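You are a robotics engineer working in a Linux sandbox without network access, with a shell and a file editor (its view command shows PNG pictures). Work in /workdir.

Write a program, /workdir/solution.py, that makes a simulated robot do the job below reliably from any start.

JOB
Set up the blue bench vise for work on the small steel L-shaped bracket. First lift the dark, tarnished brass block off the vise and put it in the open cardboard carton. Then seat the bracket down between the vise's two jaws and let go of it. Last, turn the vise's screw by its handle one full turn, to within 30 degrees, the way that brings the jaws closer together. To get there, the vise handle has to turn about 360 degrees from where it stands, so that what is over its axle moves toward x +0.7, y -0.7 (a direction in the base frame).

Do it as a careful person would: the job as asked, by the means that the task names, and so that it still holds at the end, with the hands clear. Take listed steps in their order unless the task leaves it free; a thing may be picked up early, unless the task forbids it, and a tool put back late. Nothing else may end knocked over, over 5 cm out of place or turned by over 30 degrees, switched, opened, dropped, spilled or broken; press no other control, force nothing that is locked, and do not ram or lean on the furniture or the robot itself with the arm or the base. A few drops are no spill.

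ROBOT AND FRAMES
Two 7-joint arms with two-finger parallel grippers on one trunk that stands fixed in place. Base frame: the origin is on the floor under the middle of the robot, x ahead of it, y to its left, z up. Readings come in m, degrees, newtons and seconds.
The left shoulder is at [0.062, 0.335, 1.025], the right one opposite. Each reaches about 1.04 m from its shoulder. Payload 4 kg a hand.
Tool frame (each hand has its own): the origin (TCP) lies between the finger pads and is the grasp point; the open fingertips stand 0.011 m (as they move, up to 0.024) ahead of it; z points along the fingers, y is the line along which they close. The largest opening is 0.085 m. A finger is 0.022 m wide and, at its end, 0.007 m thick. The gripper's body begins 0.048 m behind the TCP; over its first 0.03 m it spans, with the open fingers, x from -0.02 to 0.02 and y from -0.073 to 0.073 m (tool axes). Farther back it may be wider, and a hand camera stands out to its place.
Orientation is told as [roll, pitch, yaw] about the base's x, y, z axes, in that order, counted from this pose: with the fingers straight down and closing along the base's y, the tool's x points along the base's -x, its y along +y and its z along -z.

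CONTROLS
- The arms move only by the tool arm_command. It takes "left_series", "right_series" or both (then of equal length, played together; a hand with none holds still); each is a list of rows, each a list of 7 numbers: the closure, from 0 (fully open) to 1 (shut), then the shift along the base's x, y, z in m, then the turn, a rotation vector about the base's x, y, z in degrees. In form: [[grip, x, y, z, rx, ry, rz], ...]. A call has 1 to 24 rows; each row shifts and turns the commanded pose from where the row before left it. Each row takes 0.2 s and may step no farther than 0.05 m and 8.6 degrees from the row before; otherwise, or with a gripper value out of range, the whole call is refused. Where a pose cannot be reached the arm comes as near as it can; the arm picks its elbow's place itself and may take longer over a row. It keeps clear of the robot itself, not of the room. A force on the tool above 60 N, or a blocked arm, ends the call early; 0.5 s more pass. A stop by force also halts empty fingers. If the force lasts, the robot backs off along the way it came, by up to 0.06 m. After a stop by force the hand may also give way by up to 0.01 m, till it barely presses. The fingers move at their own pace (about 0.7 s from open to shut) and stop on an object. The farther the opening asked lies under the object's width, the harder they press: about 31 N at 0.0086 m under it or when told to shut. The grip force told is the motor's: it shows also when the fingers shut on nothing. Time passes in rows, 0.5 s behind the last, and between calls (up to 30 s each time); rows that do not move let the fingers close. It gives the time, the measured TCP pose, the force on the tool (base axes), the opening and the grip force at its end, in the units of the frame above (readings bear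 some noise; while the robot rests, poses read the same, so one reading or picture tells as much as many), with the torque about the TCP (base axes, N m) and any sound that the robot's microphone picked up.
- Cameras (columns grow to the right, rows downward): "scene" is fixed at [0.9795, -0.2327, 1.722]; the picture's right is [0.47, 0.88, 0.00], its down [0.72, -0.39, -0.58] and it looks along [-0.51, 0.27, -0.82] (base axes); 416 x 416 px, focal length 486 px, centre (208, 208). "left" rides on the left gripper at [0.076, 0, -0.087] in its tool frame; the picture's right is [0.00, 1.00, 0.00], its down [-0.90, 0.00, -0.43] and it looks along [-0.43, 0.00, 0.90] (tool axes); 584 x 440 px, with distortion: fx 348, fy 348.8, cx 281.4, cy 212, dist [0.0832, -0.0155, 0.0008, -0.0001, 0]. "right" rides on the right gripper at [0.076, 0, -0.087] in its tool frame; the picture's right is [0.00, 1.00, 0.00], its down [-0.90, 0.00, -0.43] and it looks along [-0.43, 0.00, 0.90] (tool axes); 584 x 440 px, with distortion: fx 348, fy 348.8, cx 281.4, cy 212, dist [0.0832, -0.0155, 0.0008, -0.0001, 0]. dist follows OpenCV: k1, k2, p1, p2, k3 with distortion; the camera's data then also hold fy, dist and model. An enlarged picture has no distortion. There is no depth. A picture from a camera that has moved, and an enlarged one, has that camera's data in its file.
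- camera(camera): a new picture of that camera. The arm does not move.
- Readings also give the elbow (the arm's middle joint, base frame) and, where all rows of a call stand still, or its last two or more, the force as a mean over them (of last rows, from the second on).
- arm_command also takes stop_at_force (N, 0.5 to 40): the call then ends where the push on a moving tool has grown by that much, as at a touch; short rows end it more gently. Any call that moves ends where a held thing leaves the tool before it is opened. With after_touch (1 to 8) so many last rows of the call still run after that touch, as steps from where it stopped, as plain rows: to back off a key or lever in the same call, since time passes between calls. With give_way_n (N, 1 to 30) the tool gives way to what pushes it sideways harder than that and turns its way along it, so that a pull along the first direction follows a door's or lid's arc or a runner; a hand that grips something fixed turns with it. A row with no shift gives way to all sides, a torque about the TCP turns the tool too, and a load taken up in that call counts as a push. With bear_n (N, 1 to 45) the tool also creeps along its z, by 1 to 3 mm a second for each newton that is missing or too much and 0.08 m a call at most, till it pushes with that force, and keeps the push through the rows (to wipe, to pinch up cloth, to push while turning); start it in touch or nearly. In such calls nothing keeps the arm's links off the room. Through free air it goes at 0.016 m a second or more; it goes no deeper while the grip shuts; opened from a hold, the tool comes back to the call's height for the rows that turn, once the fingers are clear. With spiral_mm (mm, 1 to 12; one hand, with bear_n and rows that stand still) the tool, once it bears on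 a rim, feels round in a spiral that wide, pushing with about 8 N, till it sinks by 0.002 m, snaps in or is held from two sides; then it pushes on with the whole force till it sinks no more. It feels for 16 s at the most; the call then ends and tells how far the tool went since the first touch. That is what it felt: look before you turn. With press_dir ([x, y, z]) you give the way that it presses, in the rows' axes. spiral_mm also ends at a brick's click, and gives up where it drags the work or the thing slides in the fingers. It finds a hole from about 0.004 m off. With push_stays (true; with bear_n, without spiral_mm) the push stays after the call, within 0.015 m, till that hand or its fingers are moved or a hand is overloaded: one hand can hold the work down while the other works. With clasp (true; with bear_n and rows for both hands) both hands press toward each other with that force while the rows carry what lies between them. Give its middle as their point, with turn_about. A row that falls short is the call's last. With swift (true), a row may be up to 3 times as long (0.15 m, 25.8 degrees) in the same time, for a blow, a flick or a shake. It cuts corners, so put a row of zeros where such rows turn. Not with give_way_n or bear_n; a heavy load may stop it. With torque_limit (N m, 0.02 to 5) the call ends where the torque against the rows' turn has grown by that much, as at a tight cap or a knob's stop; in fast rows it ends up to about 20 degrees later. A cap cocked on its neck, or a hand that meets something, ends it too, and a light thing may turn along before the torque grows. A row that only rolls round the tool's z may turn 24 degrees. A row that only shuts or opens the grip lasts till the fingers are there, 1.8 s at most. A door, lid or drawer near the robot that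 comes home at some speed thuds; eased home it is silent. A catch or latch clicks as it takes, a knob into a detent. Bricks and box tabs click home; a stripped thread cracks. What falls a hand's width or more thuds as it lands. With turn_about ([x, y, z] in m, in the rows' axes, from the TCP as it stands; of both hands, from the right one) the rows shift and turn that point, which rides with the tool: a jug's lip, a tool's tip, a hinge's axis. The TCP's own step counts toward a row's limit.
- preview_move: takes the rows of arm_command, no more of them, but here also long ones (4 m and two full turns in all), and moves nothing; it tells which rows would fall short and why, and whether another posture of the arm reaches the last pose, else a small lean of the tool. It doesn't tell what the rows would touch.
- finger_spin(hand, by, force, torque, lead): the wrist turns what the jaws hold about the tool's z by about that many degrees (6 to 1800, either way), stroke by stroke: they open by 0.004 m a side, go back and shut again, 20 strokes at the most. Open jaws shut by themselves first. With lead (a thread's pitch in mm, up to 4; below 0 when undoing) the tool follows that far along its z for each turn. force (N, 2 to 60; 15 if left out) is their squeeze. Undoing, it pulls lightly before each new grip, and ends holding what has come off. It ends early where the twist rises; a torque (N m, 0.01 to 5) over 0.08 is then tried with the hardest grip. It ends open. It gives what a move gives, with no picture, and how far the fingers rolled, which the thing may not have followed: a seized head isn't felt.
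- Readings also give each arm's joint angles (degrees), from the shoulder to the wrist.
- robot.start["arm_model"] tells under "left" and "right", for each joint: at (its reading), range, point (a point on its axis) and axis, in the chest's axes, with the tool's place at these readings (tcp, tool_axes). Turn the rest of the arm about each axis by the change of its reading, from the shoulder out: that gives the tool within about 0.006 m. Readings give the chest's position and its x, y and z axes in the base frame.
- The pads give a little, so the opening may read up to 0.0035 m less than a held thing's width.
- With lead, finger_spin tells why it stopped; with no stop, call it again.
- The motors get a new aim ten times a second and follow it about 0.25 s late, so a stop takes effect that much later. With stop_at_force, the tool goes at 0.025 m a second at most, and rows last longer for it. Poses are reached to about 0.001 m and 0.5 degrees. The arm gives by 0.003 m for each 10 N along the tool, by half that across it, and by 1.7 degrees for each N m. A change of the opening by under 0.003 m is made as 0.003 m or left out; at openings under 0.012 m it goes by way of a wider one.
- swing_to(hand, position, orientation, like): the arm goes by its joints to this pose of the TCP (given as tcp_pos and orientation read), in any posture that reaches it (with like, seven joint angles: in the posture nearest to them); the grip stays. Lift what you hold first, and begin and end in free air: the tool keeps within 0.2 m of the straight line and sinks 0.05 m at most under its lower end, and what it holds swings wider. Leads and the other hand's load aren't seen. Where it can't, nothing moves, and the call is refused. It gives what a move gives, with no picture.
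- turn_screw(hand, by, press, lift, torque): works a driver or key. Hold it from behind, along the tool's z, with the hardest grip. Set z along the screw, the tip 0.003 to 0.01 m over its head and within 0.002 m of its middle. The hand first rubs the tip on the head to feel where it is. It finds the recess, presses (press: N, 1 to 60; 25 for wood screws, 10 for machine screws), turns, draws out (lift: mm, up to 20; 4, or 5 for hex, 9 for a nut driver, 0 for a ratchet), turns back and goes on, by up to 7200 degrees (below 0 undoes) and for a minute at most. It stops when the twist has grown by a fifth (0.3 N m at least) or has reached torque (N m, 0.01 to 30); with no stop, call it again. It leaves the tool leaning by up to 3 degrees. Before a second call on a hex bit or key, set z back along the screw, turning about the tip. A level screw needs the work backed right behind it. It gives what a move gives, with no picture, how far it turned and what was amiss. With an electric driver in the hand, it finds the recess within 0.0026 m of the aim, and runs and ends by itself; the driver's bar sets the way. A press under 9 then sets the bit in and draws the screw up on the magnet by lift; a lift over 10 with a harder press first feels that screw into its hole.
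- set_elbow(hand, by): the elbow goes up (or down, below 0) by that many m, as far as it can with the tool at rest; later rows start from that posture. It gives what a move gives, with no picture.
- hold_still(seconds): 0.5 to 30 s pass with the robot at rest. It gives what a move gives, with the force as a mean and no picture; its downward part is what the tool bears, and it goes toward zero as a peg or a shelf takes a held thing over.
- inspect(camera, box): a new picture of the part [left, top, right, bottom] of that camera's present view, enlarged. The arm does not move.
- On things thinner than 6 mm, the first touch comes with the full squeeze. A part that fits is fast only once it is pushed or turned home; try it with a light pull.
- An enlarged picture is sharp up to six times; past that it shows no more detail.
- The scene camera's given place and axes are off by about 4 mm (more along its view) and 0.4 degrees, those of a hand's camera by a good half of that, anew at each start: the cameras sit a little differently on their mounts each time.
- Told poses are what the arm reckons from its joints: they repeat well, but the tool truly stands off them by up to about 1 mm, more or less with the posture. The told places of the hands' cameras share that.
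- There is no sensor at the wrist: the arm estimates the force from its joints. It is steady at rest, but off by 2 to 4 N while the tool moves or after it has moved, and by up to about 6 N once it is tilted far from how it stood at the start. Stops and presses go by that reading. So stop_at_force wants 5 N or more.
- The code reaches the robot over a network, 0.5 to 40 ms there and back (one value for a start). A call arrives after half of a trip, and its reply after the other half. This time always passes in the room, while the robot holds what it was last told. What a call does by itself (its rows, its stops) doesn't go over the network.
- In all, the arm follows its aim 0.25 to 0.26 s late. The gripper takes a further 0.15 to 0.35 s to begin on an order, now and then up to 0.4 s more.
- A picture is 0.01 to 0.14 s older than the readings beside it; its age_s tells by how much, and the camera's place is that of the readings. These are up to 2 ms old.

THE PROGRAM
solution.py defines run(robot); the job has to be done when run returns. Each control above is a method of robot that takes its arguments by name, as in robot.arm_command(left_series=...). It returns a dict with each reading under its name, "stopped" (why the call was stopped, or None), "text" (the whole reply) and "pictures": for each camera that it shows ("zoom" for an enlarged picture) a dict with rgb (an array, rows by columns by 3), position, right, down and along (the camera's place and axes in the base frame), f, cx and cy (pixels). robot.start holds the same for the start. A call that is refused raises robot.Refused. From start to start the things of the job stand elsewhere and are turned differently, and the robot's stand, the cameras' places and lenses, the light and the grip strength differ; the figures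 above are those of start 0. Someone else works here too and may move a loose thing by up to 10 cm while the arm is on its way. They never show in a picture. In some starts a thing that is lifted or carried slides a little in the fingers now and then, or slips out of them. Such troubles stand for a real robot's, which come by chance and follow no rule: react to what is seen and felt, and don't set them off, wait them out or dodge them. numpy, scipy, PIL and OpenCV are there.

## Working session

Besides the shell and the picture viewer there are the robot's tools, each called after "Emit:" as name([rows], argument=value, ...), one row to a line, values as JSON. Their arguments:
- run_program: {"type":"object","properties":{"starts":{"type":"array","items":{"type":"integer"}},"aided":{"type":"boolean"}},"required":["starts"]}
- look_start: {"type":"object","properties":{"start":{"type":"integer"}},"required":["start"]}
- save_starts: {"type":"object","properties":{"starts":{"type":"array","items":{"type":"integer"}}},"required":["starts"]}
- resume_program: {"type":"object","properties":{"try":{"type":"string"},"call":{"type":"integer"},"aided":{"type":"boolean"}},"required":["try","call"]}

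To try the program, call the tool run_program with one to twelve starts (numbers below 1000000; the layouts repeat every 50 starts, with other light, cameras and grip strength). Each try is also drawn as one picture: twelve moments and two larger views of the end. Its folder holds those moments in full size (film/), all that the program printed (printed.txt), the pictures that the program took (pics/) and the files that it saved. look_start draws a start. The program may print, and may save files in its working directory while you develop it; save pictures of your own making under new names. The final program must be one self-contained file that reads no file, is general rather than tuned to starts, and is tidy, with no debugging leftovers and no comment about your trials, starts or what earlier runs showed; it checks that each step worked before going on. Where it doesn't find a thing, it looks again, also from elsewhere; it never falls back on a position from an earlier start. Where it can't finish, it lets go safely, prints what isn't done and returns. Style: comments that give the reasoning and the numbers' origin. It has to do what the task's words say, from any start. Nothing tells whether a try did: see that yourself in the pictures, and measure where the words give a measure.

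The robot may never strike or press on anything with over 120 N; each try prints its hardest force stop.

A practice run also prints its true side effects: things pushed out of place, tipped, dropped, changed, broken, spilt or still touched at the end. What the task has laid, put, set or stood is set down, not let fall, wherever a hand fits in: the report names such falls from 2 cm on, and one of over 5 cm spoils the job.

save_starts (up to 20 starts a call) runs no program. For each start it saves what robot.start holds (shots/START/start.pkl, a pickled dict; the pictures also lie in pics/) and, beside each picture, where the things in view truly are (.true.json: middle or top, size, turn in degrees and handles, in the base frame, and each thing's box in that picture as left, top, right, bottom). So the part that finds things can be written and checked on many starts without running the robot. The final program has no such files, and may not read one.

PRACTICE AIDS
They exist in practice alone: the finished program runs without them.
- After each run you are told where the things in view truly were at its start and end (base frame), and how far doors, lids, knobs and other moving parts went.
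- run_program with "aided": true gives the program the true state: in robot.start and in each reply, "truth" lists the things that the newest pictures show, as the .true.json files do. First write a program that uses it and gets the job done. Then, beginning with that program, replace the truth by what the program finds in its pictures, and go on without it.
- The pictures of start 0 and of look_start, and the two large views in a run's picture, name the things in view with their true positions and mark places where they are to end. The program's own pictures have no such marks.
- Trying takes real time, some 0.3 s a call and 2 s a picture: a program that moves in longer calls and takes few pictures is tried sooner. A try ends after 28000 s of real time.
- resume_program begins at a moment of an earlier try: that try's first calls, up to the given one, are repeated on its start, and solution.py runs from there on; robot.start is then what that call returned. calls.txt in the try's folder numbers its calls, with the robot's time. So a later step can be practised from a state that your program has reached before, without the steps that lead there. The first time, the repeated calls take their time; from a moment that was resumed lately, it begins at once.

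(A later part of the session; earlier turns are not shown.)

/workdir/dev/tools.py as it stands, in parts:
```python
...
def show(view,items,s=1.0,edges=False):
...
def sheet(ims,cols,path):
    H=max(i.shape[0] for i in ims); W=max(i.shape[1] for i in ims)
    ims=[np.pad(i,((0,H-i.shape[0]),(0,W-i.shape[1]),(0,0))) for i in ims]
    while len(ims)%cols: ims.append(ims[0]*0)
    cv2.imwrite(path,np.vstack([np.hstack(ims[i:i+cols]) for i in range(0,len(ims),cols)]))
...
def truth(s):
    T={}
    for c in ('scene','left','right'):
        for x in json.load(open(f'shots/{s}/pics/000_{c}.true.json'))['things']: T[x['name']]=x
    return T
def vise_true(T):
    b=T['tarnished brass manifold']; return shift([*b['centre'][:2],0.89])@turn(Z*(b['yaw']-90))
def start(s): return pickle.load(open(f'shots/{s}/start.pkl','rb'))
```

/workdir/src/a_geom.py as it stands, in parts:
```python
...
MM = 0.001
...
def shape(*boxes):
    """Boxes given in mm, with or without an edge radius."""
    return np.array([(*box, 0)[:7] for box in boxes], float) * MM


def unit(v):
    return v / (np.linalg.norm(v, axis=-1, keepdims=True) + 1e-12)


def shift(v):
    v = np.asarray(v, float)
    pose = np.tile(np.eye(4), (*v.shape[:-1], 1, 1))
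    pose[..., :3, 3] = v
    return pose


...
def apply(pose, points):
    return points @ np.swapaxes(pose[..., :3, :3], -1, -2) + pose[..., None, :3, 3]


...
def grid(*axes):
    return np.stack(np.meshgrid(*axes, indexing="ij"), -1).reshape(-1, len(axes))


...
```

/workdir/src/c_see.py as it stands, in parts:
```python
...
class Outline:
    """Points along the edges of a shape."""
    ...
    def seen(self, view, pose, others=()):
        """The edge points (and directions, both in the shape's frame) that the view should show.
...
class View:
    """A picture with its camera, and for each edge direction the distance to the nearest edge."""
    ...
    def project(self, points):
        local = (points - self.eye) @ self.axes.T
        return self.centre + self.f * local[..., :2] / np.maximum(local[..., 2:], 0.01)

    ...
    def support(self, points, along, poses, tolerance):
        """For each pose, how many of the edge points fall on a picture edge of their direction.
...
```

View /workdir/dev/m.png

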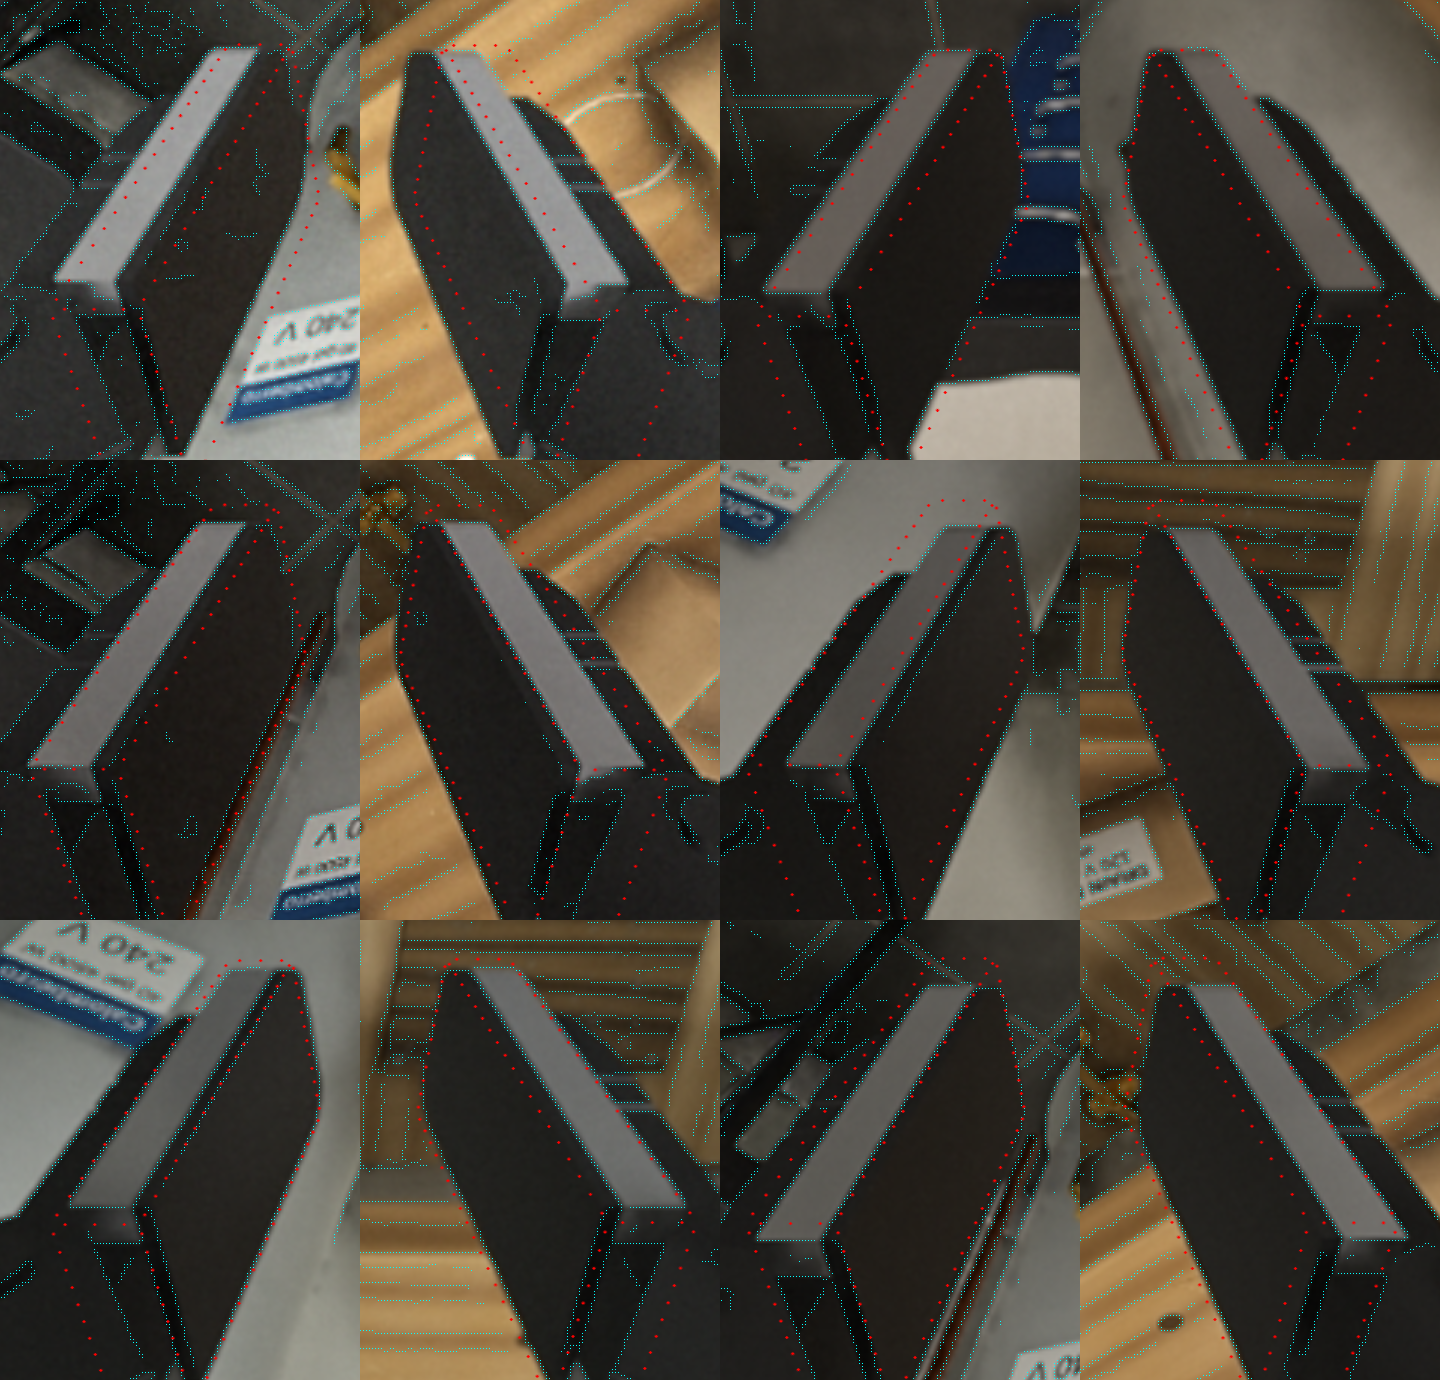

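View /workdir/start0/pics/000_scene.png

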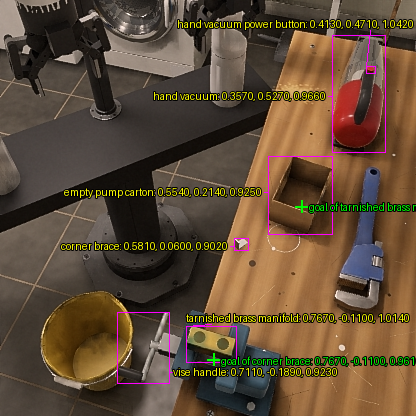

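```bash
cd /workdir; cat > dev/fing2.py <<'EOF'
for f in ('src/a_geom.py','src/c_see.py','dev/tools.py'): exec(open(f).read())
def tool(d,h): 
    T=shift(d[h+'_tcp_pos']); T[:3,:3]=Rotation.from_euler('xyz',d[h+'_orientation'],degrees=True).as_matrix()@np.diag([-1,1,-1.]); return T
def model(g):
    segs=[]
    for s in (1,-1):
        for a,b in [((11,g['y0'],g['z0']),(11,g['y0'],g['z1'])),((11,g['y1'],g['z0']),(11,g['y1'],g['z1'])),
                    ((11,g['y0'],g['z0']),(11,g['y1'],g['z0'])),((11,g['y0'],g['z1']),(11,g['y1'],g['z1'])),
                    ((-11,g['yi'],g['z0']),(-11,g['yi'],g['z1']-2)),((-9,g['yi'],g['z1']),(8,g['yi'],g['z1']))]:
            a=np.array(a)*[1,s,1]; b=np.array(b)*[1,s,1]
            for t in (np.arange(8)+.5)/8: segs.append((a+(b-a)*t,unit(b-a)))
    segs=np.array(segs); return segs[:,0]*MM,segs[:,1]
g=dict(y0=43.7,y1=49,z0=-26.5,z1=10.5,yi=42.5)
data=[]
for s in range(35):
    d=start(s)
    for h in ('left','right'):
        data.append((s,h,View(d['pictures'][h]),tool(d,h),d[h+'_gripper_width']))
def fit(v,T,pts,al):
    e=np.zeros(3)
    for rng,n,tol in ((6,13,0.7),(1,9,0.3),(0.25,5,0.2)):
        m=e+grid(*[np.linspace(-rng,rng,n)]*3)*MM
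        sc=v.support(pts,al,T@shift(m),tol*MM)/len(pts); e=m[sc.argmax()]
    return e,sc.max()
for it in range(3):
    pts,al=model(g)
    R=[fit(v,T,pts,al) for s,h,v,T,w in data]
    E=np.array([r[0] for r in R]); S=np.array([r[1] for r in R])
    print(g,'mean',E.mean(0)/MM,'sd',E.std(0)/MM,S.mean(),np.sort(S)[:5])
    def tot(g):
        pts,al=model(g); return np.mean([v.support(pts,al,(T@shift(e))[None],0.2*MM)[0] for (s,h,v,T,w),e in zip(data,E)])
    for k in g:
        c=[(tot({**g,k:g[k]+d}),d) for d in np.arange(-1,1.01,.1)]; g[k]=round(g[k]+max(c)[1],2)
for (s,h,v,T,w),e,sc in list(zip(data,E,S))[:30]: print(s,h,e/MM,round(sc,2),w,round(v.f))
EOF
time python dev/fing2.py
```

```text
{'y0': 43.7, 'y1': 49, 'z0': -26.5, 'z1': 10.5, 'yi': 42.5} mean [ 0.7161  0.1857 -1.1839] sd [1.5882 1.6408 2.8031] 0.655194274076783 [0.5454 0.5547 0.5559 0.5654 0.5674]
{'y0': np.float64(43.7), 'y1': np.float64(49.0), 'z0': np.float64(-26.5), 'z1': np.float64(10.7), 'yi': np.float64(42.5)} mean [ 0.7286  0.1786 -1.2661] sd [1.5892 1.6385 2.8743] 0.659186359412154 [0.5459 0.5482 0.5512 0.5627 0.5654]
{'y0': np.float64(43.7), 'y1': np.float64(49.0), 'z0': np.float64(-26.5), 'z1': np.float64(10.8), 'yi': np.float64(42.5)} mean [ 0.7375  0.175  -1.1804] sd [1.5857 1.6381 2.7883] 0.6621817945455932 [0.5474 0.556  0.561  0.5624 0.572 ]
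0 left [ 0.375  0.    -4.625] 0.65 0.0851 348
0 right [-0.5   -2.375  3.25 ] 0.62 0.0851 348
1 left [ 1.25  -3.    -0.875] 0.63 0.0851 348
1 right [ 3.25  -0.625 -5.375] 0.63 0.0851 348
2 left [ 0.5   0.25 -0.5 ] 0.71 0.0853 348
2 right [ 1.25  -2.625  1.75 ] 0.63 0.0853 348
3 left [-0.125  0.5   -6.5  ] 0.56 0.0853 348
3 right [1.875 0.    0.75 ] 0.67 0.0853 348
4 left [-3.125 -0.375 -0.125] 0.63 0.0851 348
4 right [ 3.75   0.25  -3.625] 0.55 0.0851 348
5 left [ 0.75  -0.375  1.25 ] 0.7 0.0852 348
5 right [ 0.    -1.625 -0.75 ] 0.66 0.0852 348
6 left [-0.25 -0.5   1.75] 0.73 0.0852 348
6 right [-0.125 -2.    -0.625] 0.65 0.0852 348
7 left [ 2.875 -0.5   -6.625] 0.69 0.0852 348
7 right [ 0.   -1.    0.25] 0.65 0.0852 348
8 left [ 0.125  4.25  -4.125] 0.56 0.0851 348
8 right [-0.375  1.875 -6.   ] 0.6 0.0851 348
9 left [ 1.5   0.25 -2.75] 0.75 0.0852 348
9 right [-0.25  -1.125  3.25 ] 0.69 0.0852 348
10 left [ 3.125 -3.75  -2.875] 0.66 0.0851 348
10 right [ 1.375  1.375 -3.75 ] 0.56 0.0851 348
11 left [ 1.625  1.375 -5.125] 0.67 0.0852 348
11 right [-0.875  2.875 -0.375] 0.69 0.0852 348
12 left [ 1.875 -1.75  -1.5  ] 0.7 0.0852 348
12 right [1.    1.125 2.5  ] 0.59 0.0852 348
13 left [ 3.    -0.125 -1.875] 0.71 0.0852 348
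13 right [ 1.75 -0.25 -1.75] 0.6 0.0852 348
14 left [-1.875  0.875  3.375] 0.69 0.085 348
14 right [-2.625  0.5    2.125] 0.68 0.085 348
real	0m16.055s
user	0m12.634s
sys	0m1.495s
```

```bash
cd /workdir; cat >> dev/fing2.py <<'EOF'
ims=[]
for i in (1,7,9,16,25,29):
    s,h,v,T,w=data[i]; im=show(v,[],3,True)
    for q in (v.project(apply(T@shift(E[i]),pts))+.5)*3-.5: cv2.circle(im,tuple(np.round(q*16).astype(int)),20,(0,0,255),-1,cv2.LINE_AA,4)
    ims.append(np.hstack([im[740:1200,180:540],im[740:1200,1150:1510]]))
sheet(ims,2,'dev/m.png')
per=np.mean([[v.support(pts[k:k+8],al[k:k+8],(T@shift(e))[None],0.2*MM)[0]/8 for k in range(0,96,8)] for (s,h,v,T,w),e in zip(data,E)],0); print(per)
EOF
python dev/fing2.py | tail -1
```

```text
[0.8606 0.8152 0.584  0.0777 0.8684 0.7615 0.8547 0.8159 0.5592 0.1638 0.8508 0.6536]
```

View /workdir/dev/m.png

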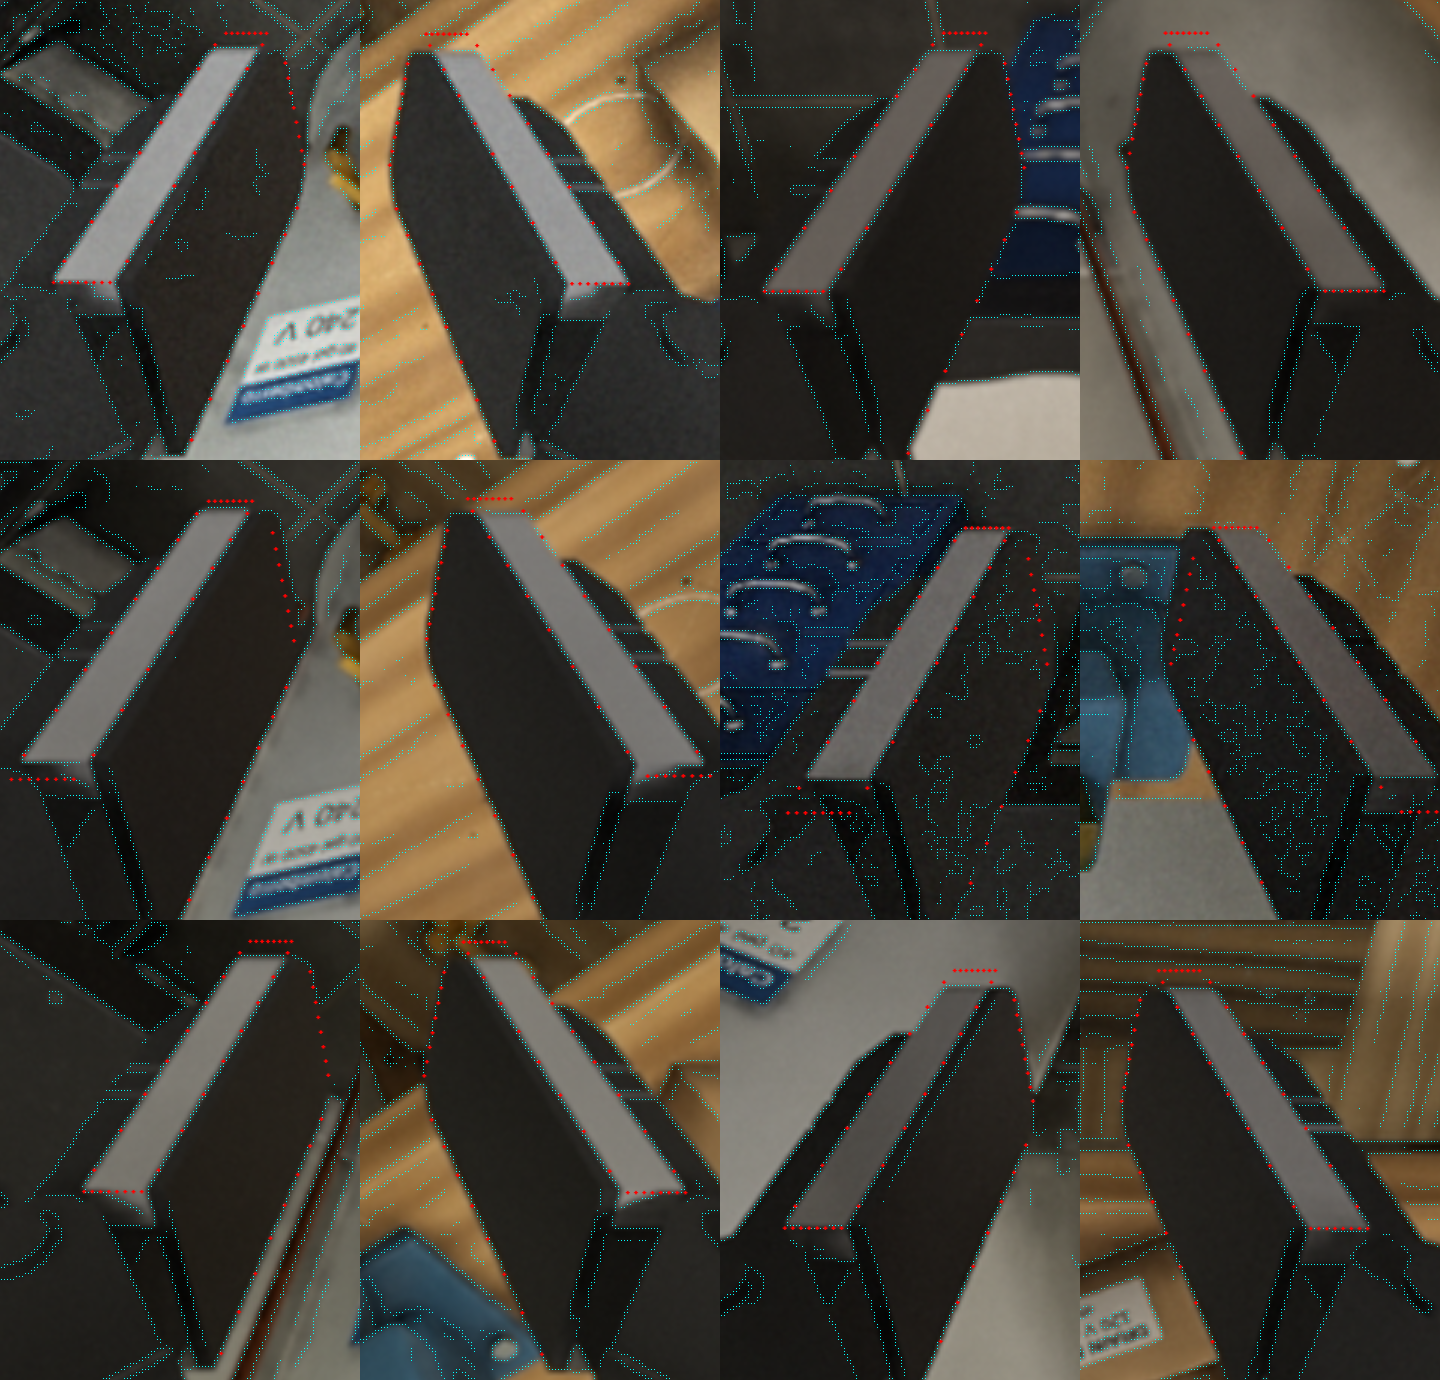

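```bash
cd /workdir; sed -i "s/((-11,g\['yi'\],g\['z0'\]),(-11,g\['yi'\],g\['z1'\]-2)),((-9,g\['yi'\],g\['z1'\]),(8,g\['yi'\],g\['z1'\]))/((-11,g['yi'],g['z0']),(-11,g['yi'],g['z2']-3)),((-8,g['yi'],g['z2']),(8,g['yi'],g['z2']))/; s/g=dict(y0=43.7,y1=49,z0=-26.5,z1=10.5,yi=42.5)/g=dict(y0=43.7,y1=49,z0=-26.5,z1=7.5,z2=10.8,yi=42.5)/; s/for it in range(3)/for it in range(5)/" dev/fing2.py; python dev/fing2.py | sed 's/np.float64//g'
```

```text
{'y0': 43.7, 'y1': 49, 'z0': -26.5, 'z1': 7.5, 'z2': 10.8, 'yi': 42.5} mean [ 0.7214  0.1839 -0.9018] sd [1.5969 1.6433 2.5602] 0.8185243536134307 [0.7213 0.7335 0.737  0.7524 0.7544]
{'y0': (43.7), 'y1': (49.0), 'z0': (-26.5), 'z1': (7.5), 'z2': (10.9), 'yi': (42.5)} mean [ 0.7304  0.1821 -0.9268] sd [1.595  1.6427 2.5577] 0.8191889234647064 [0.7198 0.7344 0.7404 0.7526 0.7534]
{'y0': (43.7), 'y1': (49.0), 'z0': (-26.5), 'z1': (7.5), 'z2': (10.9), 'yi': (42.5)} mean [ 0.7304  0.1821 -0.9268] sd [1.595  1.6427 2.5577] 0.8191889234647064 [0.7198 0.7344 0.7404 0.7526 0.7534]
{'y0': (43.7), 'y1': (49.0), 'z0': (-26.5), 'z1': (7.5), 'z2': (10.9), 'yi': (42.5)} mean [ 0.7304  0.1821 -0.9268] sd [1.595  1.6427 2.5577] 0.8191889234647064 [0.7198 0.7344 0.7404 0.7526 0.7534]
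{'y0': (43.7), 'y1': (49.0), 'z0': (-26.5), 'z1': (7.5), 'z2': (10.9), 'yi': (42.5)} mean [ 0.7304  0.1821 -0.9268] sd [1.595  1.6427 2.5577] 0.8191889234647064 [0.7198 0.7344 0.7404 0.7526 0.7534]
0 left [ 0.375  0.    -4.75 ] 0.82 0.0851 348
0 right [-0.5   -2.375  3.25 ] 0.77 0.0851 348
1 left [ 1.25  -3.    -0.875] 0.84 0.0851 348
1 right [ 3.375 -0.625 -5.25 ] 0.75 0.0851 348
2 left [ 0.5    0.125 -0.5  ] 0.8 0.0853 348
2 right [ 1.25  -2.625  1.875] 0.81 0.0853 348
3 left [-0.125  0.5   -3.25 ] 0.86 0.0853 348
3 right [1.875 0.    0.75 ] 0.79 0.0853 348
4 left [-3.25  -0.375 -0.125] 0.77 0.0851 348
4 right [ 3.875  0.375 -2.125] 0.72 0.0851 348
5 left [ 0.75 -0.25  1.25] 0.87 0.0852 348
5 right [ 0.    -1.625 -0.875] 0.85 0.0852 348
6 left [-0.25  -0.5    1.625] 0.8 0.0852 348
6 right [-0.125 -2.    -0.625] 0.8 0.0852 348
7 left [ 2.75 -0.5  -6.75] 0.84 0.0852 348
7 right [ 0.   -1.    0.25] 0.82 0.0852 348
8 left [ 0.125  4.25  -0.875] 0.83 0.0851 348
8 right [-0.125  1.875 -4.375] 0.88 0.0851 348
9 left [ 1.5   0.25 -2.75] 0.85 0.0852 348
9 right [-0.25 -1.25  3.25] 0.86 0.0852 348
10 left [ 3.125 -3.75  -2.875] 0.78 0.0851 348
10 right [ 1.375  1.5   -3.25 ] 0.73 0.0851 348
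11 left [ 1.5    1.375 -5.125] 0.8 0.0852 348
11 right [-0.875  2.875 -0.375] 0.88 0.0852 348
12 left [ 1.875 -1.75  -1.5  ] 0.79 0.0852 348
12 right [1.    1.125 2.625] 0.76 0.0852 348
13 left [ 3.    -0.125 -2.   ] 0.88 0.0852 348
13 right [ 1.75  -0.25  -1.625] 0.79 0.0852 348
14 left [-2.    0.75  3.5 ] 0.88 0.085 348
14 right [-2.625  0.625  2.125] 0.84 0.085 348
[0.9769 0.9633 0.5755 0.6559 0.8839 0.8191 0.9775 0.9593 0.6327 0.6842 0.8577 0.7305]
```

```bash
cd /workdir; cat dev/summ2.py; python dev/summ2.py; cat shots/0/pics/000_scene.true.json | python -c "
import json,sys
for t in json.load(sys.stdin)['things']: print(t)"; cat runs/006_start14/calls.txt | head -20; ls runs/006_start14 runs/006_start14/pics
```

```text
import json,pickle,glob,numpy as np,sys
names=set()
for s in sorted(int(p.split('/')[1]) for p in glob.glob('shots/*')):
    T={}
    for c in ('scene','left','right'):
        for x in json.load(open(f'shots/{s}/pics/000_{c}.true.json'))['things']: T[x['name']]=x
    names|=set(T)
    b=T['tarnished brass manifold']; c=T['empty pump carton']; k=T['corner brace']; h=T['vise handle']
    a=np.array(h['axis'][:2]);a/=np.linalg.norm(a); u=np.array([a[1],-a[0]])
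    o=np.array(b['centre'][:2])
    f=lambda p:np.round([(np.array(p[:2])-o)@u,(np.array(p[:2])-o)@a],3)
    print(s,'vise',o,b['yaw'],b['centre'][2],'carton',f(c['centre']),c['yaw'],'brace',f(k['centre']),k['yaw'],k['size'],k['tilt'],'knob',f(h['handles'][0]),h['handles'][0][2])
print(names)
0 vise [ 0.767 -0.11 ] 45.0 1.014 carton [-0.38   0.078] 127.0 brace [-0.252 -0.011] -170.0 [0.014, 0.025, 0.025] 0 knob [ 0.055 -0.124] 0.923
1 vise [0.67  0.515] 90.0 1.014 carton [-0.145 -0.006] 174.0 brace [-0.022  0.148] 75.0 [0.014, 0.025, 0.025] 0 knob [ 0.055 -0.125] 0.923
2 vise [ 0.767 -0.039] 45.0 1.014 carton [-0.356  0.077] -47.0 brace [-0.177  0.025] 49.0 [0.014, 0.025, 0.025] 0 knob [ 0.055 -0.124] 0.923
3 vise [0.62  0.515] 90.0 1.014 carton [-0.414  0.021] 32.0 brace [-0.191  0.055] -24.0 [0.014, 0.025, 0.025] 0 knob [ 0.055 -0.125] 0.923
4 vise [ 0.767 -0.11 ] 45.0 1.014 carton [-0.564  0.013] -137.0 brace [-0.066  0.183] -77.0 [0.014, 0.025, 0.025] 0 knob [ 0.055 -0.124] 0.923
5 vise [ 0.838 -0.039] 45.0 1.014 carton [-0.451  0.064] 59.0 brace [-0.22   0.087] 97.0 [0.014, 0.025, 0.025] 0 knob [ 0.054 -0.125] 0.923
6 vise [ 0.803 -0.074] 45.0 1.014 carton [-0.293  0.071] -174.0 brace [-0.151  0.038] 156.0 [0.014, 0.025, 0.025] 0 knob [ 0.055 -0.126] 0.923
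7 vise [ 0.767 -0.11 ] 45.0 1.014 carton [-0.291  0.047] 67.0 brace [-0.19   0.078] 41.0 [0.014, 0.025, 0.025] 0 knob [ 0.055 -0.124] 0.923
8 vise [0.62  0.515] 90.0 1.014 carton [-0.359  0.027] 114.0 brace [0.104 0.063] -99.0 [0.014, 0.025, 0.025] 0 knob [ 0.055 -0.125] 0.923
9 vise [ 0.838 -0.11 ] 45.0 1.014 carton [-0.386  0.088] -101.0 brace [-0.163  0.101] -111.0 [0.014, 0.025, 0.025] 0 knob [ 0.054 -0.125] 0.923
10 vise [ 0.767 -0.039] 45.0 1.014 carton [-0.426  0.074] 58.0 brace [-0.33  -0.012] 172.0 [0.014, 0.025, 0.025] 0 knob [ 0.055 -0.124] 0.923
11 vise [ 0.803 -0.145] 45.0 1.014 carton [-0.366  0.035] 173.0 brace [-0.211  0.124] -63.0 [0.014, 0.025, 0.025] 0 knob [ 0.054 -0.125] 0.923
12 vise [ 0.767 -0.11 ] 45.0 1.014 carton [-0.212  0.072] 86.0 brace [-0.095  0.081] 53.0 [0.014, 0.025, 0.025] 0 knob [ 0.055 -0.124] 0.923
13 vise [ 0.803 -0.074] 45.0 1.014 carton [-0.477  0.006] -29.0 brace [-0.23   0.134] 71.0 [0.014, 0.025, 0.025] 0 knob [ 0.055 -0.126] 0.923
14 vise [ 0.665 -0.47 ] 0.0 1.014 carton [-0.19   0.043] -62.0 brace [0.087 0.09 ] 170.0 [0.014, 0.025, 0.025] 0 knob [ 0.055 -0.125] 0.923
15 vise [ 0.565 -0.62 ] 0.0 1.014 carton [-0.322  0.109] -87.0 brace [-0.075  0.024] -85.0 [0.014, 0.025, 0.025] 0 knob [ 0.055 -0.125] 0.923
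16 vise [ 0.803 -0.074] 45.0 1.014 carton [-0.424  0.035] -134.0 brace [-0.497  0.043] 114.0 [0.014, 0.025, 0.025] 0 knob [ 0.055 -0.126] 0.923
17 vise [ 0.803 -0.074] 45.0 1.014 carton [-0.468  0.064] 28.0 brace [-0.096  0.167] 104.0 [0.014, 0.025, 0.025] 0 knob [ 0.055 -0.126] 0.923
18 vise [ 0.732 -0.074] 45.0 1.014 carton [-0.322  0.05 ] 43.0 brace [-0.226  0.132] -23.0 [0.014, 0.025, 0.025] 0 knob [ 0.055 -0.126] 0.923
19 vise [ 0.803 -0.074] 45.0 1.014 carton [-0.236  0.016] 61.0 brace [-0.112  0.153] 159.0 [0.014, 0.025, 0.025] 0 knob [ 0.055 -0.126] 0.923
20 vise [ 0.803 -0.074] 45.0 1.014 carton [-0.474  0.072] -148.0 brace [-0.103  0.02 ] 39.0 [0.014, 0.025, 0.025] 0 knob [ 0.055 -0.126] 0.923
21 vise [ 0.803 -0.074] 45.0 1.014 carton [-0.373  0.084] -24.0 brace [-0.07   0.271] 179.0 [0.014, 0.025, 0.025] 0 knob [ 0.055 -0.126] 0.923
22 vise [ 0.873 -0.145] 45.0 1.014 carton [-0.364  0.039] 129.0 brace [-0.1    0.188] 179.0 [0.014, 0.025, 0.025] 0 knob [ 0.055 -0.124] 0.923
23 vise [ 0.838 -0.039] 45.0 1.014 carton [-0.557  0.007] 117.0 brace [-0.188  0.148] -43.0 [0.014, 0.025, 0.025] 0 knob [ 0.054 -0.125] 0.923
24 vise [ 0.873 -0.074] 45.0 1.014 carton [-0.216  0.033] 108.0 brace [-0.083  0.226] -109.0 [0.014, 0.025, 0.025] 0 knob [ 0.056 -0.125] 0.923
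25 vise [0.67  0.465] 90.0 1.014 carton [-0.19   0.074] 91.0 brace [-0.071  0.189] 47.0 [0.014, 0.025, 0.025] 0 knob [ 0.055 -0.125] 0.923
26 vise [ 0.803 -0.074] 45.0 1.014 carton [-0.444  0.034] -139.0 brace [-0.204  0.156] -130.0 [0.014, 0.025, 0.025] 0 knob [ 0.055 -0.126] 0.923
27 vise [ 0.767 -0.11 ] 45.0 1.014 carton [-0.259  0.076] 69.0 brace [-0.099  0.249] 100.0 [0.014, 0.025, 0.025] 0 knob [ 0.055 -0.124] 0.923
28 vise [ 0.803 -0.074] 45.0 1.014 carton [-0.43 -0.  ] -55.0 brace [-0.268  0.087] -129.0 [0.014, 0.025, 0.025] 0 knob [ 0.055 -0.126] 0.923
29 vise [ 0.732 -0.074] 45.0 1.014 carton [-0.426  0.096] -50.0 brace [-0.19   0.022] 9.0 [0.014, 0.025, 0.025] 0 knob [ 0.055 -0.126] 0.923
30 vise [0.62  0.515] 90.0 1.014 carton [-0.464  0.019] -158.0 brace [0.056 0.244] 102.0 [0.014, 0.025, 0.025] 0 knob [ 0.055 -0.125] 0.923
31 vise [ 0.803 -0.145] 45.0 1.014 carton [-0.362  0.017] 56.0 brace [-0.182  0.09 ] -39.0 [0.014, 0.025, 0.025] 0 knob [ 0.054 -0.125] 0.923
32 vise [ 0.803 -0.004] 45.0 1.014 carton [-0.34   0.073] -148.0 brace [-0.199  0.308] 18.0 [0.014, 0.025, 0.025] 0 knob [ 0.054 -0.125] 0.923
33 vise [ 0.565 -0.62 ] 0.0 1.014 carton [-0.293  0.016] 51.0 brace [-0.005  0.192] -168.0 [0.014, 0.025, 0.025] 0 knob [ 0.055 -0.125] 0.923
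34 vise [ 0.767 -0.11 ] 45.0 1.014 carton [-0.32   0.006] 45.0 brace [-0.069 -0.004] -142.0 [0.014, 0.025, 0.025] 0 knob [ 0.055 -0.124] 0.923
{'corner brace', 'vise jaw', 'empty pump carton', 'hand vacuum power button', 'vise jaws', 'pipe wrench', 'vise handle', 'tarnished brass manifold', 'hand vacuum'}
{'name': 'tarnished brass manifold', 'centre': [0.767, -0.11, 1.014], 'size': [0.07, 0.028, 0.028], 'yaw': 45.0, 'tilt': 0, 'foot_top_z': [1.0, 1.028], 'box': [186, 326, 236, 362]}
{'name': 'empty pump carton', 'centre': [0.554, 0.214, 0.925], 'size': [0.125, 0.085, 0.07], 'yaw': 127.0, 'tilt': 0, 'foot_top_z': [0.89, 0.96], 'box': [268, 156, 332, 234]}
{'name': 'corner brace', 'centre': [0.581, 0.06, 0.902], 'size': [0.014, 0.025, 0.025], 'yaw': -170.0, 'tilt': 0, 'foot_top_z': [0.89, 0.915], 'box': [234, 238, 248, 250]}
{'name': 'vise jaws', 'top': [0.767, -0.11, 0.961], 'size': [0.06, 0.036], 'yaw': -45.0}
{'name': 'vise handle', 'centre': [0.711, -0.189, 0.923], 'handles': [[0.718, -0.237, 0.923]], 'moves': 'turns', 'axis': [0.71, 0.71, 0.0], 'pivot': [0.711, -0.166, 0.923], 'now': 0.0, 'shut_open': [0.0, 2880.0], 'box': [117, 312, 169, 383]}
{'name': 'hand vacuum power button', 'centre': [0.413, 0.471, 1.042], 'handles': [[0.413, 0.471, 1.044]], 'moves': 'slides', 'axis': [0.01, -0.01, -1.0], 'now': -0.0, 'shut_open': [0.0, 0.002], 'box': [366, 66, 375, 73]}
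{'name': 'hand vacuum', 'centre': [0.357, 0.527, 0.966], 'size': [0.381, 0.104, 0.154], 'yaw': -45.0, 'tilt': 1, 'foot_top_z': [0.886, 1.046], 'handles': [[0.444, 0.44, 1.028]], 'box': [332, 35, 385, 152]}
1 5.2 s arm_command
2 9.0 s arm_command
3 10.9 s arm_command
4 13.9 s arm_command
5 16.8 s arm_command
6 17.6 s arm_command
7 17.6 s camera
8 17.6 s inspect
9 19.2 s arm_command
10 19.2 s camera
11 19.3 s inspect
12 20.6 s arm_command
13 20.6 s camera
14 20.7 s inspect
15 23.6 s arm_command
16 25.2 s arm_command
17 25.2 s camera
18 25.3 s inspect
19 26.8 s arm_command
20 26.8 s camera
runs/006_start14:
c0.png
c1.png
c2.png
c3.png
calls.txt
cr1.png
cr3.png
cr5.png
cr7.png
film
film.png
gx_0.67.png
gx_0.67_z.png
gx_0.png
gx_0_z.png
gx_1.png
gx_1_z.png
gy_0.67.png
gy_0.67_z.png
gy_0.png
gy_0_z.png
gy_1.png
gy_1_z.png
hold.png
mypics.pkl
pics
printed.txt
solution.py
v_crank.png
v_crank_z.png
v_diag.png
v_diag_z.png
v_side.png
v_side_z.png

runs/006_start14/pics:
000_left.json
000_left.png
000_right.json
000_right.png
000_scene.json
000_scene.png
010_left.json
010_left.png
011_zoom.json
011_zoom.png
013_left.json
013_left.png
014_zoom.json
014_zoom.png
016_left.json
016_left.png
017_zoom.json
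017_zoom.png
021_left.json
021_left.png
022_zoom.json
022_zoom.png
024_left.json
024_left.png
025_zoom.json
025_zoom.png
027_left.json
027_left.png
028_zoom.json
028_zoom.png
043_right.json
043_right.png
051_right.json
051_right.png
052_zoom.json
052_zoom.png
055_right.json
055_right.png
056_zoom.json
056_zoom.png
059_right.json
059_right.png
060_zoom.json
060_zoom.png
064_right.json
064_right.png
066_right.json
066_right.png
069_right.json
069_right.png
072_right.json
072_right.png
076_right.json
076_right.png
079_right.json
079_right.png
083_right.json
083_right.png
086_right.json
086_right.png
```

```bash
cd /workdir; cat > dev/fitvise.py <<'EOF'
for f in ('src/a_geom.py','src/c_see.py','dev/tools.py'): exec(open(f).read())
P=dict(pickle.load(open('runs/006_start14/mypics.pkl','rb'))); P4=dict(pickle.load(open('runs/004_start14/mypics.pkl','rb')))
print(list(P),list(P4))
for n in ('v_diag','v_diag_z'): print({k:v for k,v in P[n].items() if k!='rgb'})
pics=[P4['v_top_z'],P4['v_front_z'],P['v_diag_z'],P['v_side_z'],P['v_crank_z'],P['c1']]
hands=['right','right','left','left','left','right']
E={'left':np.array([-2.7,.6,4.4]),'right':np.array([-3.35,.45,3.05])}
CAM=np.array([[0,1,0],[-.903,0,-.43],[-.43,0,.903]])
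V=vise_true(truth(14))
names='jx j0 j1 jz0 jz1 jr bx b0 b1 bz1 br px p0 p1 pz pr sx s0 sz0 sz1 sr cx c0 c1 cz0 cr barx bara barr k0 k1 kr kx vx vy vz'.split()
x=dict(zip(names,[50,20,48,75,110,5, 30,22,97,83,11, 56,-10,110,12,4.5, 15,-85,43,71,2, 30,-48,-22,16,12, 60,-100,5,-145,-103,8,55,0,0,0]))
def model(x):
    g=type('o',(),x)
    return shape((-g.jx,g.jx,g.j0,g.j1,g.jz0,g.jz1,g.jr),(-g.jx,g.jx,-g.j1,-g.j0,g.jz0,g.jz1,g.jr),(-g.bx,g.bx,g.b0,g.b1,0,g.bz1,g.br),(-g.px,g.px,g.p0,g.p1,0,g.pz,g.pr),(-g.sx,g.sx,g.s0,30,g.sz0,g.sz1,g.sr),(-g.cx,g.cx,g.c0,g.c1,g.cz0,85,g.cr),
      (-g.barx,g.barx,g.bara-g.barr,g.bara+g.barr,33-g.barr,33+g.barr,g.barr),(g.kx-g.kr,g.kx+g.kr,g.k0,g.k1,33-g.kr,33+g.kr,g.kr))
views=[View(p) for p in pics]
for v,h in zip(views,hands): v.eye=v.eye-(CAM@E[h]*MM)@v.axes
blk=Outline(shape((-14,14,-35,35,110,138,1.5)),3*MM)
def sc(x,tol,each=False):
    o=Outline(np.vstack([model(x),blk.boxes]),4*MM); t=[]
    VV=V@shift(np.array([x['vx'],x['vy'],x['vz']])*MM)
    for i,v in enumerate(views):
        pts,al=o.seen(v,VV); t.append(v.support(pts,al,VV[None],tol)[0]/len(pts))
    return np.round(t,2) if each else np.mean(t)
for tol in (1,0.5):
    for rep in range(2):
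        best=sc(x,tol*MM)
        for n in names[::-1]:
            for d in (-2*tol,2*tol,-tol/2,tol/2):
                y=dict(x); y[n]+=d
                if n[-1]=='r' and y[n]<0.5: continue
                s=sc(y,tol*MM)
                if s>best+3e-4: best,x=s,y
        print(tol,round(best,3),sc(x,tol*MM,True),{k:round(v,1) for k,v in x.items()})
o=Outline(np.vstack([model(x),blk.boxes]),3*MM)
sheet([show(v,[(o,V@shift(np.array([x['vx'],x['vy'],x['vz']])*MM))],1.3,False) for v in views],2,'dev/m.png')
EOF
grep -n "v_top\|v_front\|v_diag\|v_side" runs/004_start14/solution.py runs/006_start14/solution.py | cut -c1-220; time python dev/fitvise.py
```

```text
runs/004_start14/solution.py:98:    p,R=view_pose(o,[0,0,-1],0.30,u); swing(b,h,p,R); zoom(h,'v_top',w=170)
runs/004_start14/solution.py:99:    p,R=view_pose(o,unit(a*0.7-Z),0.30,u); swing(b,h,p,R); zoom(h,'v_front',w=170)
runs/004_start14/solution.py:100:    p,R=view_pose(o,unit(a*0.5+u*0.6-Z),0.30,u-a); swing(b,h,p,R); zoom(h,'v_diag',w=170)
runs/004_start14/solution.py:101:    p,R=view_pose(o,unit(u-Z*0.7),0.33,-a); swing(b,h,p,R); zoom(h,'v_side',w=170)
runs/006_start14/solution.py:151:    p,R=view_pose(o,unit(a*0.2+u*0.6-Z),0.30,u-a*3); b.move(h,p,R); zoom(h,'v_diag',w=170)
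runs/006_start14/solution.py:152:    p,R=view_pose(o-a*0.04,unit(u-Z*0.6),0.33,-a); b.move(h,p,R); zoom(h,'v_side',w=170)
['gx_0', 'gx_0_z', 'pose_gx_0', 'gx_0.67', 'gx_0.67_z', 'pose_gx_0.67', 'gx_1', 'gx_1_z', 'pose_gx_1', 'gy_0', 'gy_0_z', 'pose_gy_0', 'gy_0.67', 'gy_0.67_z', 'pose_gy_0.67', 'gy_1', 'gy_1_z', 'pose_gy_1', 'hold', 'v_diag', 'v_diag_z', 'v_side', 'v_side_z', 'v_crank', 'v_crank_z', 'c0', 'c1', 'c2', 'cr1', 'cr3', 'cr5', 'cr7', 'c3'] ['v_top', 'v_top_z', 'v_front', 'v_front_z', 'v_diag', 'v_diag_z', 'v_side', 'v_side_z', 'gx_0', 'gx_0_z', 'own_gx_0', 'gx_0.67', 'gx_0.67_z', 'own_gx_0.67', 'gx_1', 'gx_1_z', 'own_gx_1', 'gy_0', 'gy_0_z', 'own_gy_0', 'gy_0.67', 'gy_0.67_z', 'own_gy_0.67', 'gy_1', 'gy_1_z', 'own_gy_1']
{'position': array([ 0.613 , -0.3179,  1.214 ]), 'right': array([-0.9499, -0.3125, -0.007 ]), 'down': array([-0.2607,  0.8043, -0.534 ]), 'along': array([ 0.1725, -0.5053, -0.8455]), 'f': 348.0, 'cx': 281.4, 'cy': 212.0, 'fy': 348.8, 'dist': array([ 0.0832, -0.0155,  0.0008, -0.0001,  0.    ]), 'model': 'radial', 'age_s': 0.043}
{'position': array([ 0.613 , -0.3177,  1.2141]), 'right': array([-0.9497, -0.3128, -0.0069]), 'down': array([-0.2611,  0.8044, -0.5337]), 'along': array([ 0.1725, -0.505 , -0.8457]), 'f': 608.7, 'cx': 292.5, 'cy': 221.5, 'age_s': 0.05}
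1 0.772 [0.82 0.81 0.81 0.74 0.82 0.62] {'jx': 50, 'j0': 20.5, 'j1': 49.5, 'jz0': 77.5, 'jz1': 110.5, 'jr': 3.5, 'bx': 30, 'b0': 22, 'b1': 97.5, 'bz1': 83, 'br': 10.5, 'px': 55.5, 'p0': -10.5, 'p1': 110, 'pz': 12.5, 'pr': 2.5, 'sx': 15, 's0': -85.5, 'sz0': 45, 'sz1': 73.5, 'sr': 1.5, 'cx': 30, 'c0': -48.5, 'c1': -24, 'cz0': 18, 'cr': 14, 'barx': 58, 'bara': -100, 'barr': 4.5, 'k0': -147, 'k1': -101, 'kr': 7.5, 'kx': 54.5, 'vx': -1.5, 'vy': 1.5, 'vz': -2}
1 0.786 [0.82 0.84 0.84 0.78 0.83 0.61] {'jx': 50, 'j0': 20.5, 'j1': 49.5, 'jz0': 75.5, 'jz1': 110.0, 'jr': 4.0, 'bx': 30, 'b0': 22, 'b1': 97.5, 'bz1': 81.5, 'br': 10.5, 'px': 55.5, 'p0': -10.5, 'p1': 110, 'pz': 14.5, 'pr': 2.5, 'sx': 15, 's0': -85.5, 'sz0': 45, 'sz1': 73.0, 'sr': 1.5, 'cx': 30, 'c0': -48.5, 'c1': -24, 'cz0': 18, 'cr': 13.5, 'barx': 58, 'bara': -100, 'barr': 4.5, 'k0': -147, 'k1': -101, 'kr': 7.5, 'kx': 54.5, 'vx': -1.5, 'vy': 1.5, 'vz': -1.5}
0.5 0.643 [0.66 0.72 0.7  0.61 0.71 0.46] {'jx': 50, 'j0': 20.5, 'j1': 49.5, 'jz0': 75.5, 'jz1': 110.0, 'jr': 4.0, 'bx': 30, 'b0': 22, 'b1': 97.5, 'bz1': 81.5, 'br': 10.5, 'px': 55.5, 'p0': -10.8, 'p1': 110, 'pz': 14.5, 'pr': 2.5, 'sx': 15, 's0': -85.5, 'sz0': 44.8, 'sz1': 72.8, 'sr': 0.8, 'cx': 30, 'c0': -48.5, 'c1': -25.0, 'cz0': 18, 'cr': 13.5, 'barx': 58, 'bara': -100, 'barr': 4.8, 'k0': -147, 'k1': -101, 'kr': 7.8, 'kx': 54.8, 'vx': -1.5, 'vy': 1.5, 'vz': -1.5}
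0.5 0.646 [0.66 0.72 0.71 0.61 0.71 0.47] {'jx': 50, 'j0': 20.5, 'j1': 49.5, 'jz0': 75.5, 'jz1': 110.0, 'jr': 4.0, 'bx': 30, 'b0': 22, 'b1': 97.5, 'bz1': 81.5, 'br': 10.5, 'px': 55.8, 'p0': -10.8, 'p1': 110, 'pz': 14.5, 'pr': 2.8, 'sx': 15, 's0': -85.5, 'sz0': 44.8, 'sz1': 72.8, 'sr': 0.8, 'cx': 30, 'c0': -48.8, 'c1': -26.0, 'cz0': 18, 'cr': 13.2, 'barx': 58, 'bara': -100, 'barr': 4.8, 'k0': -147, 'k1': -101, 'kr': 7.8, 'kx': 54.8, 'vx': -1.5, 'vy': 1.5, 'vz': -1.5}
real	0m14.317s
user	0m13.862s
sys	0m0.335s
```

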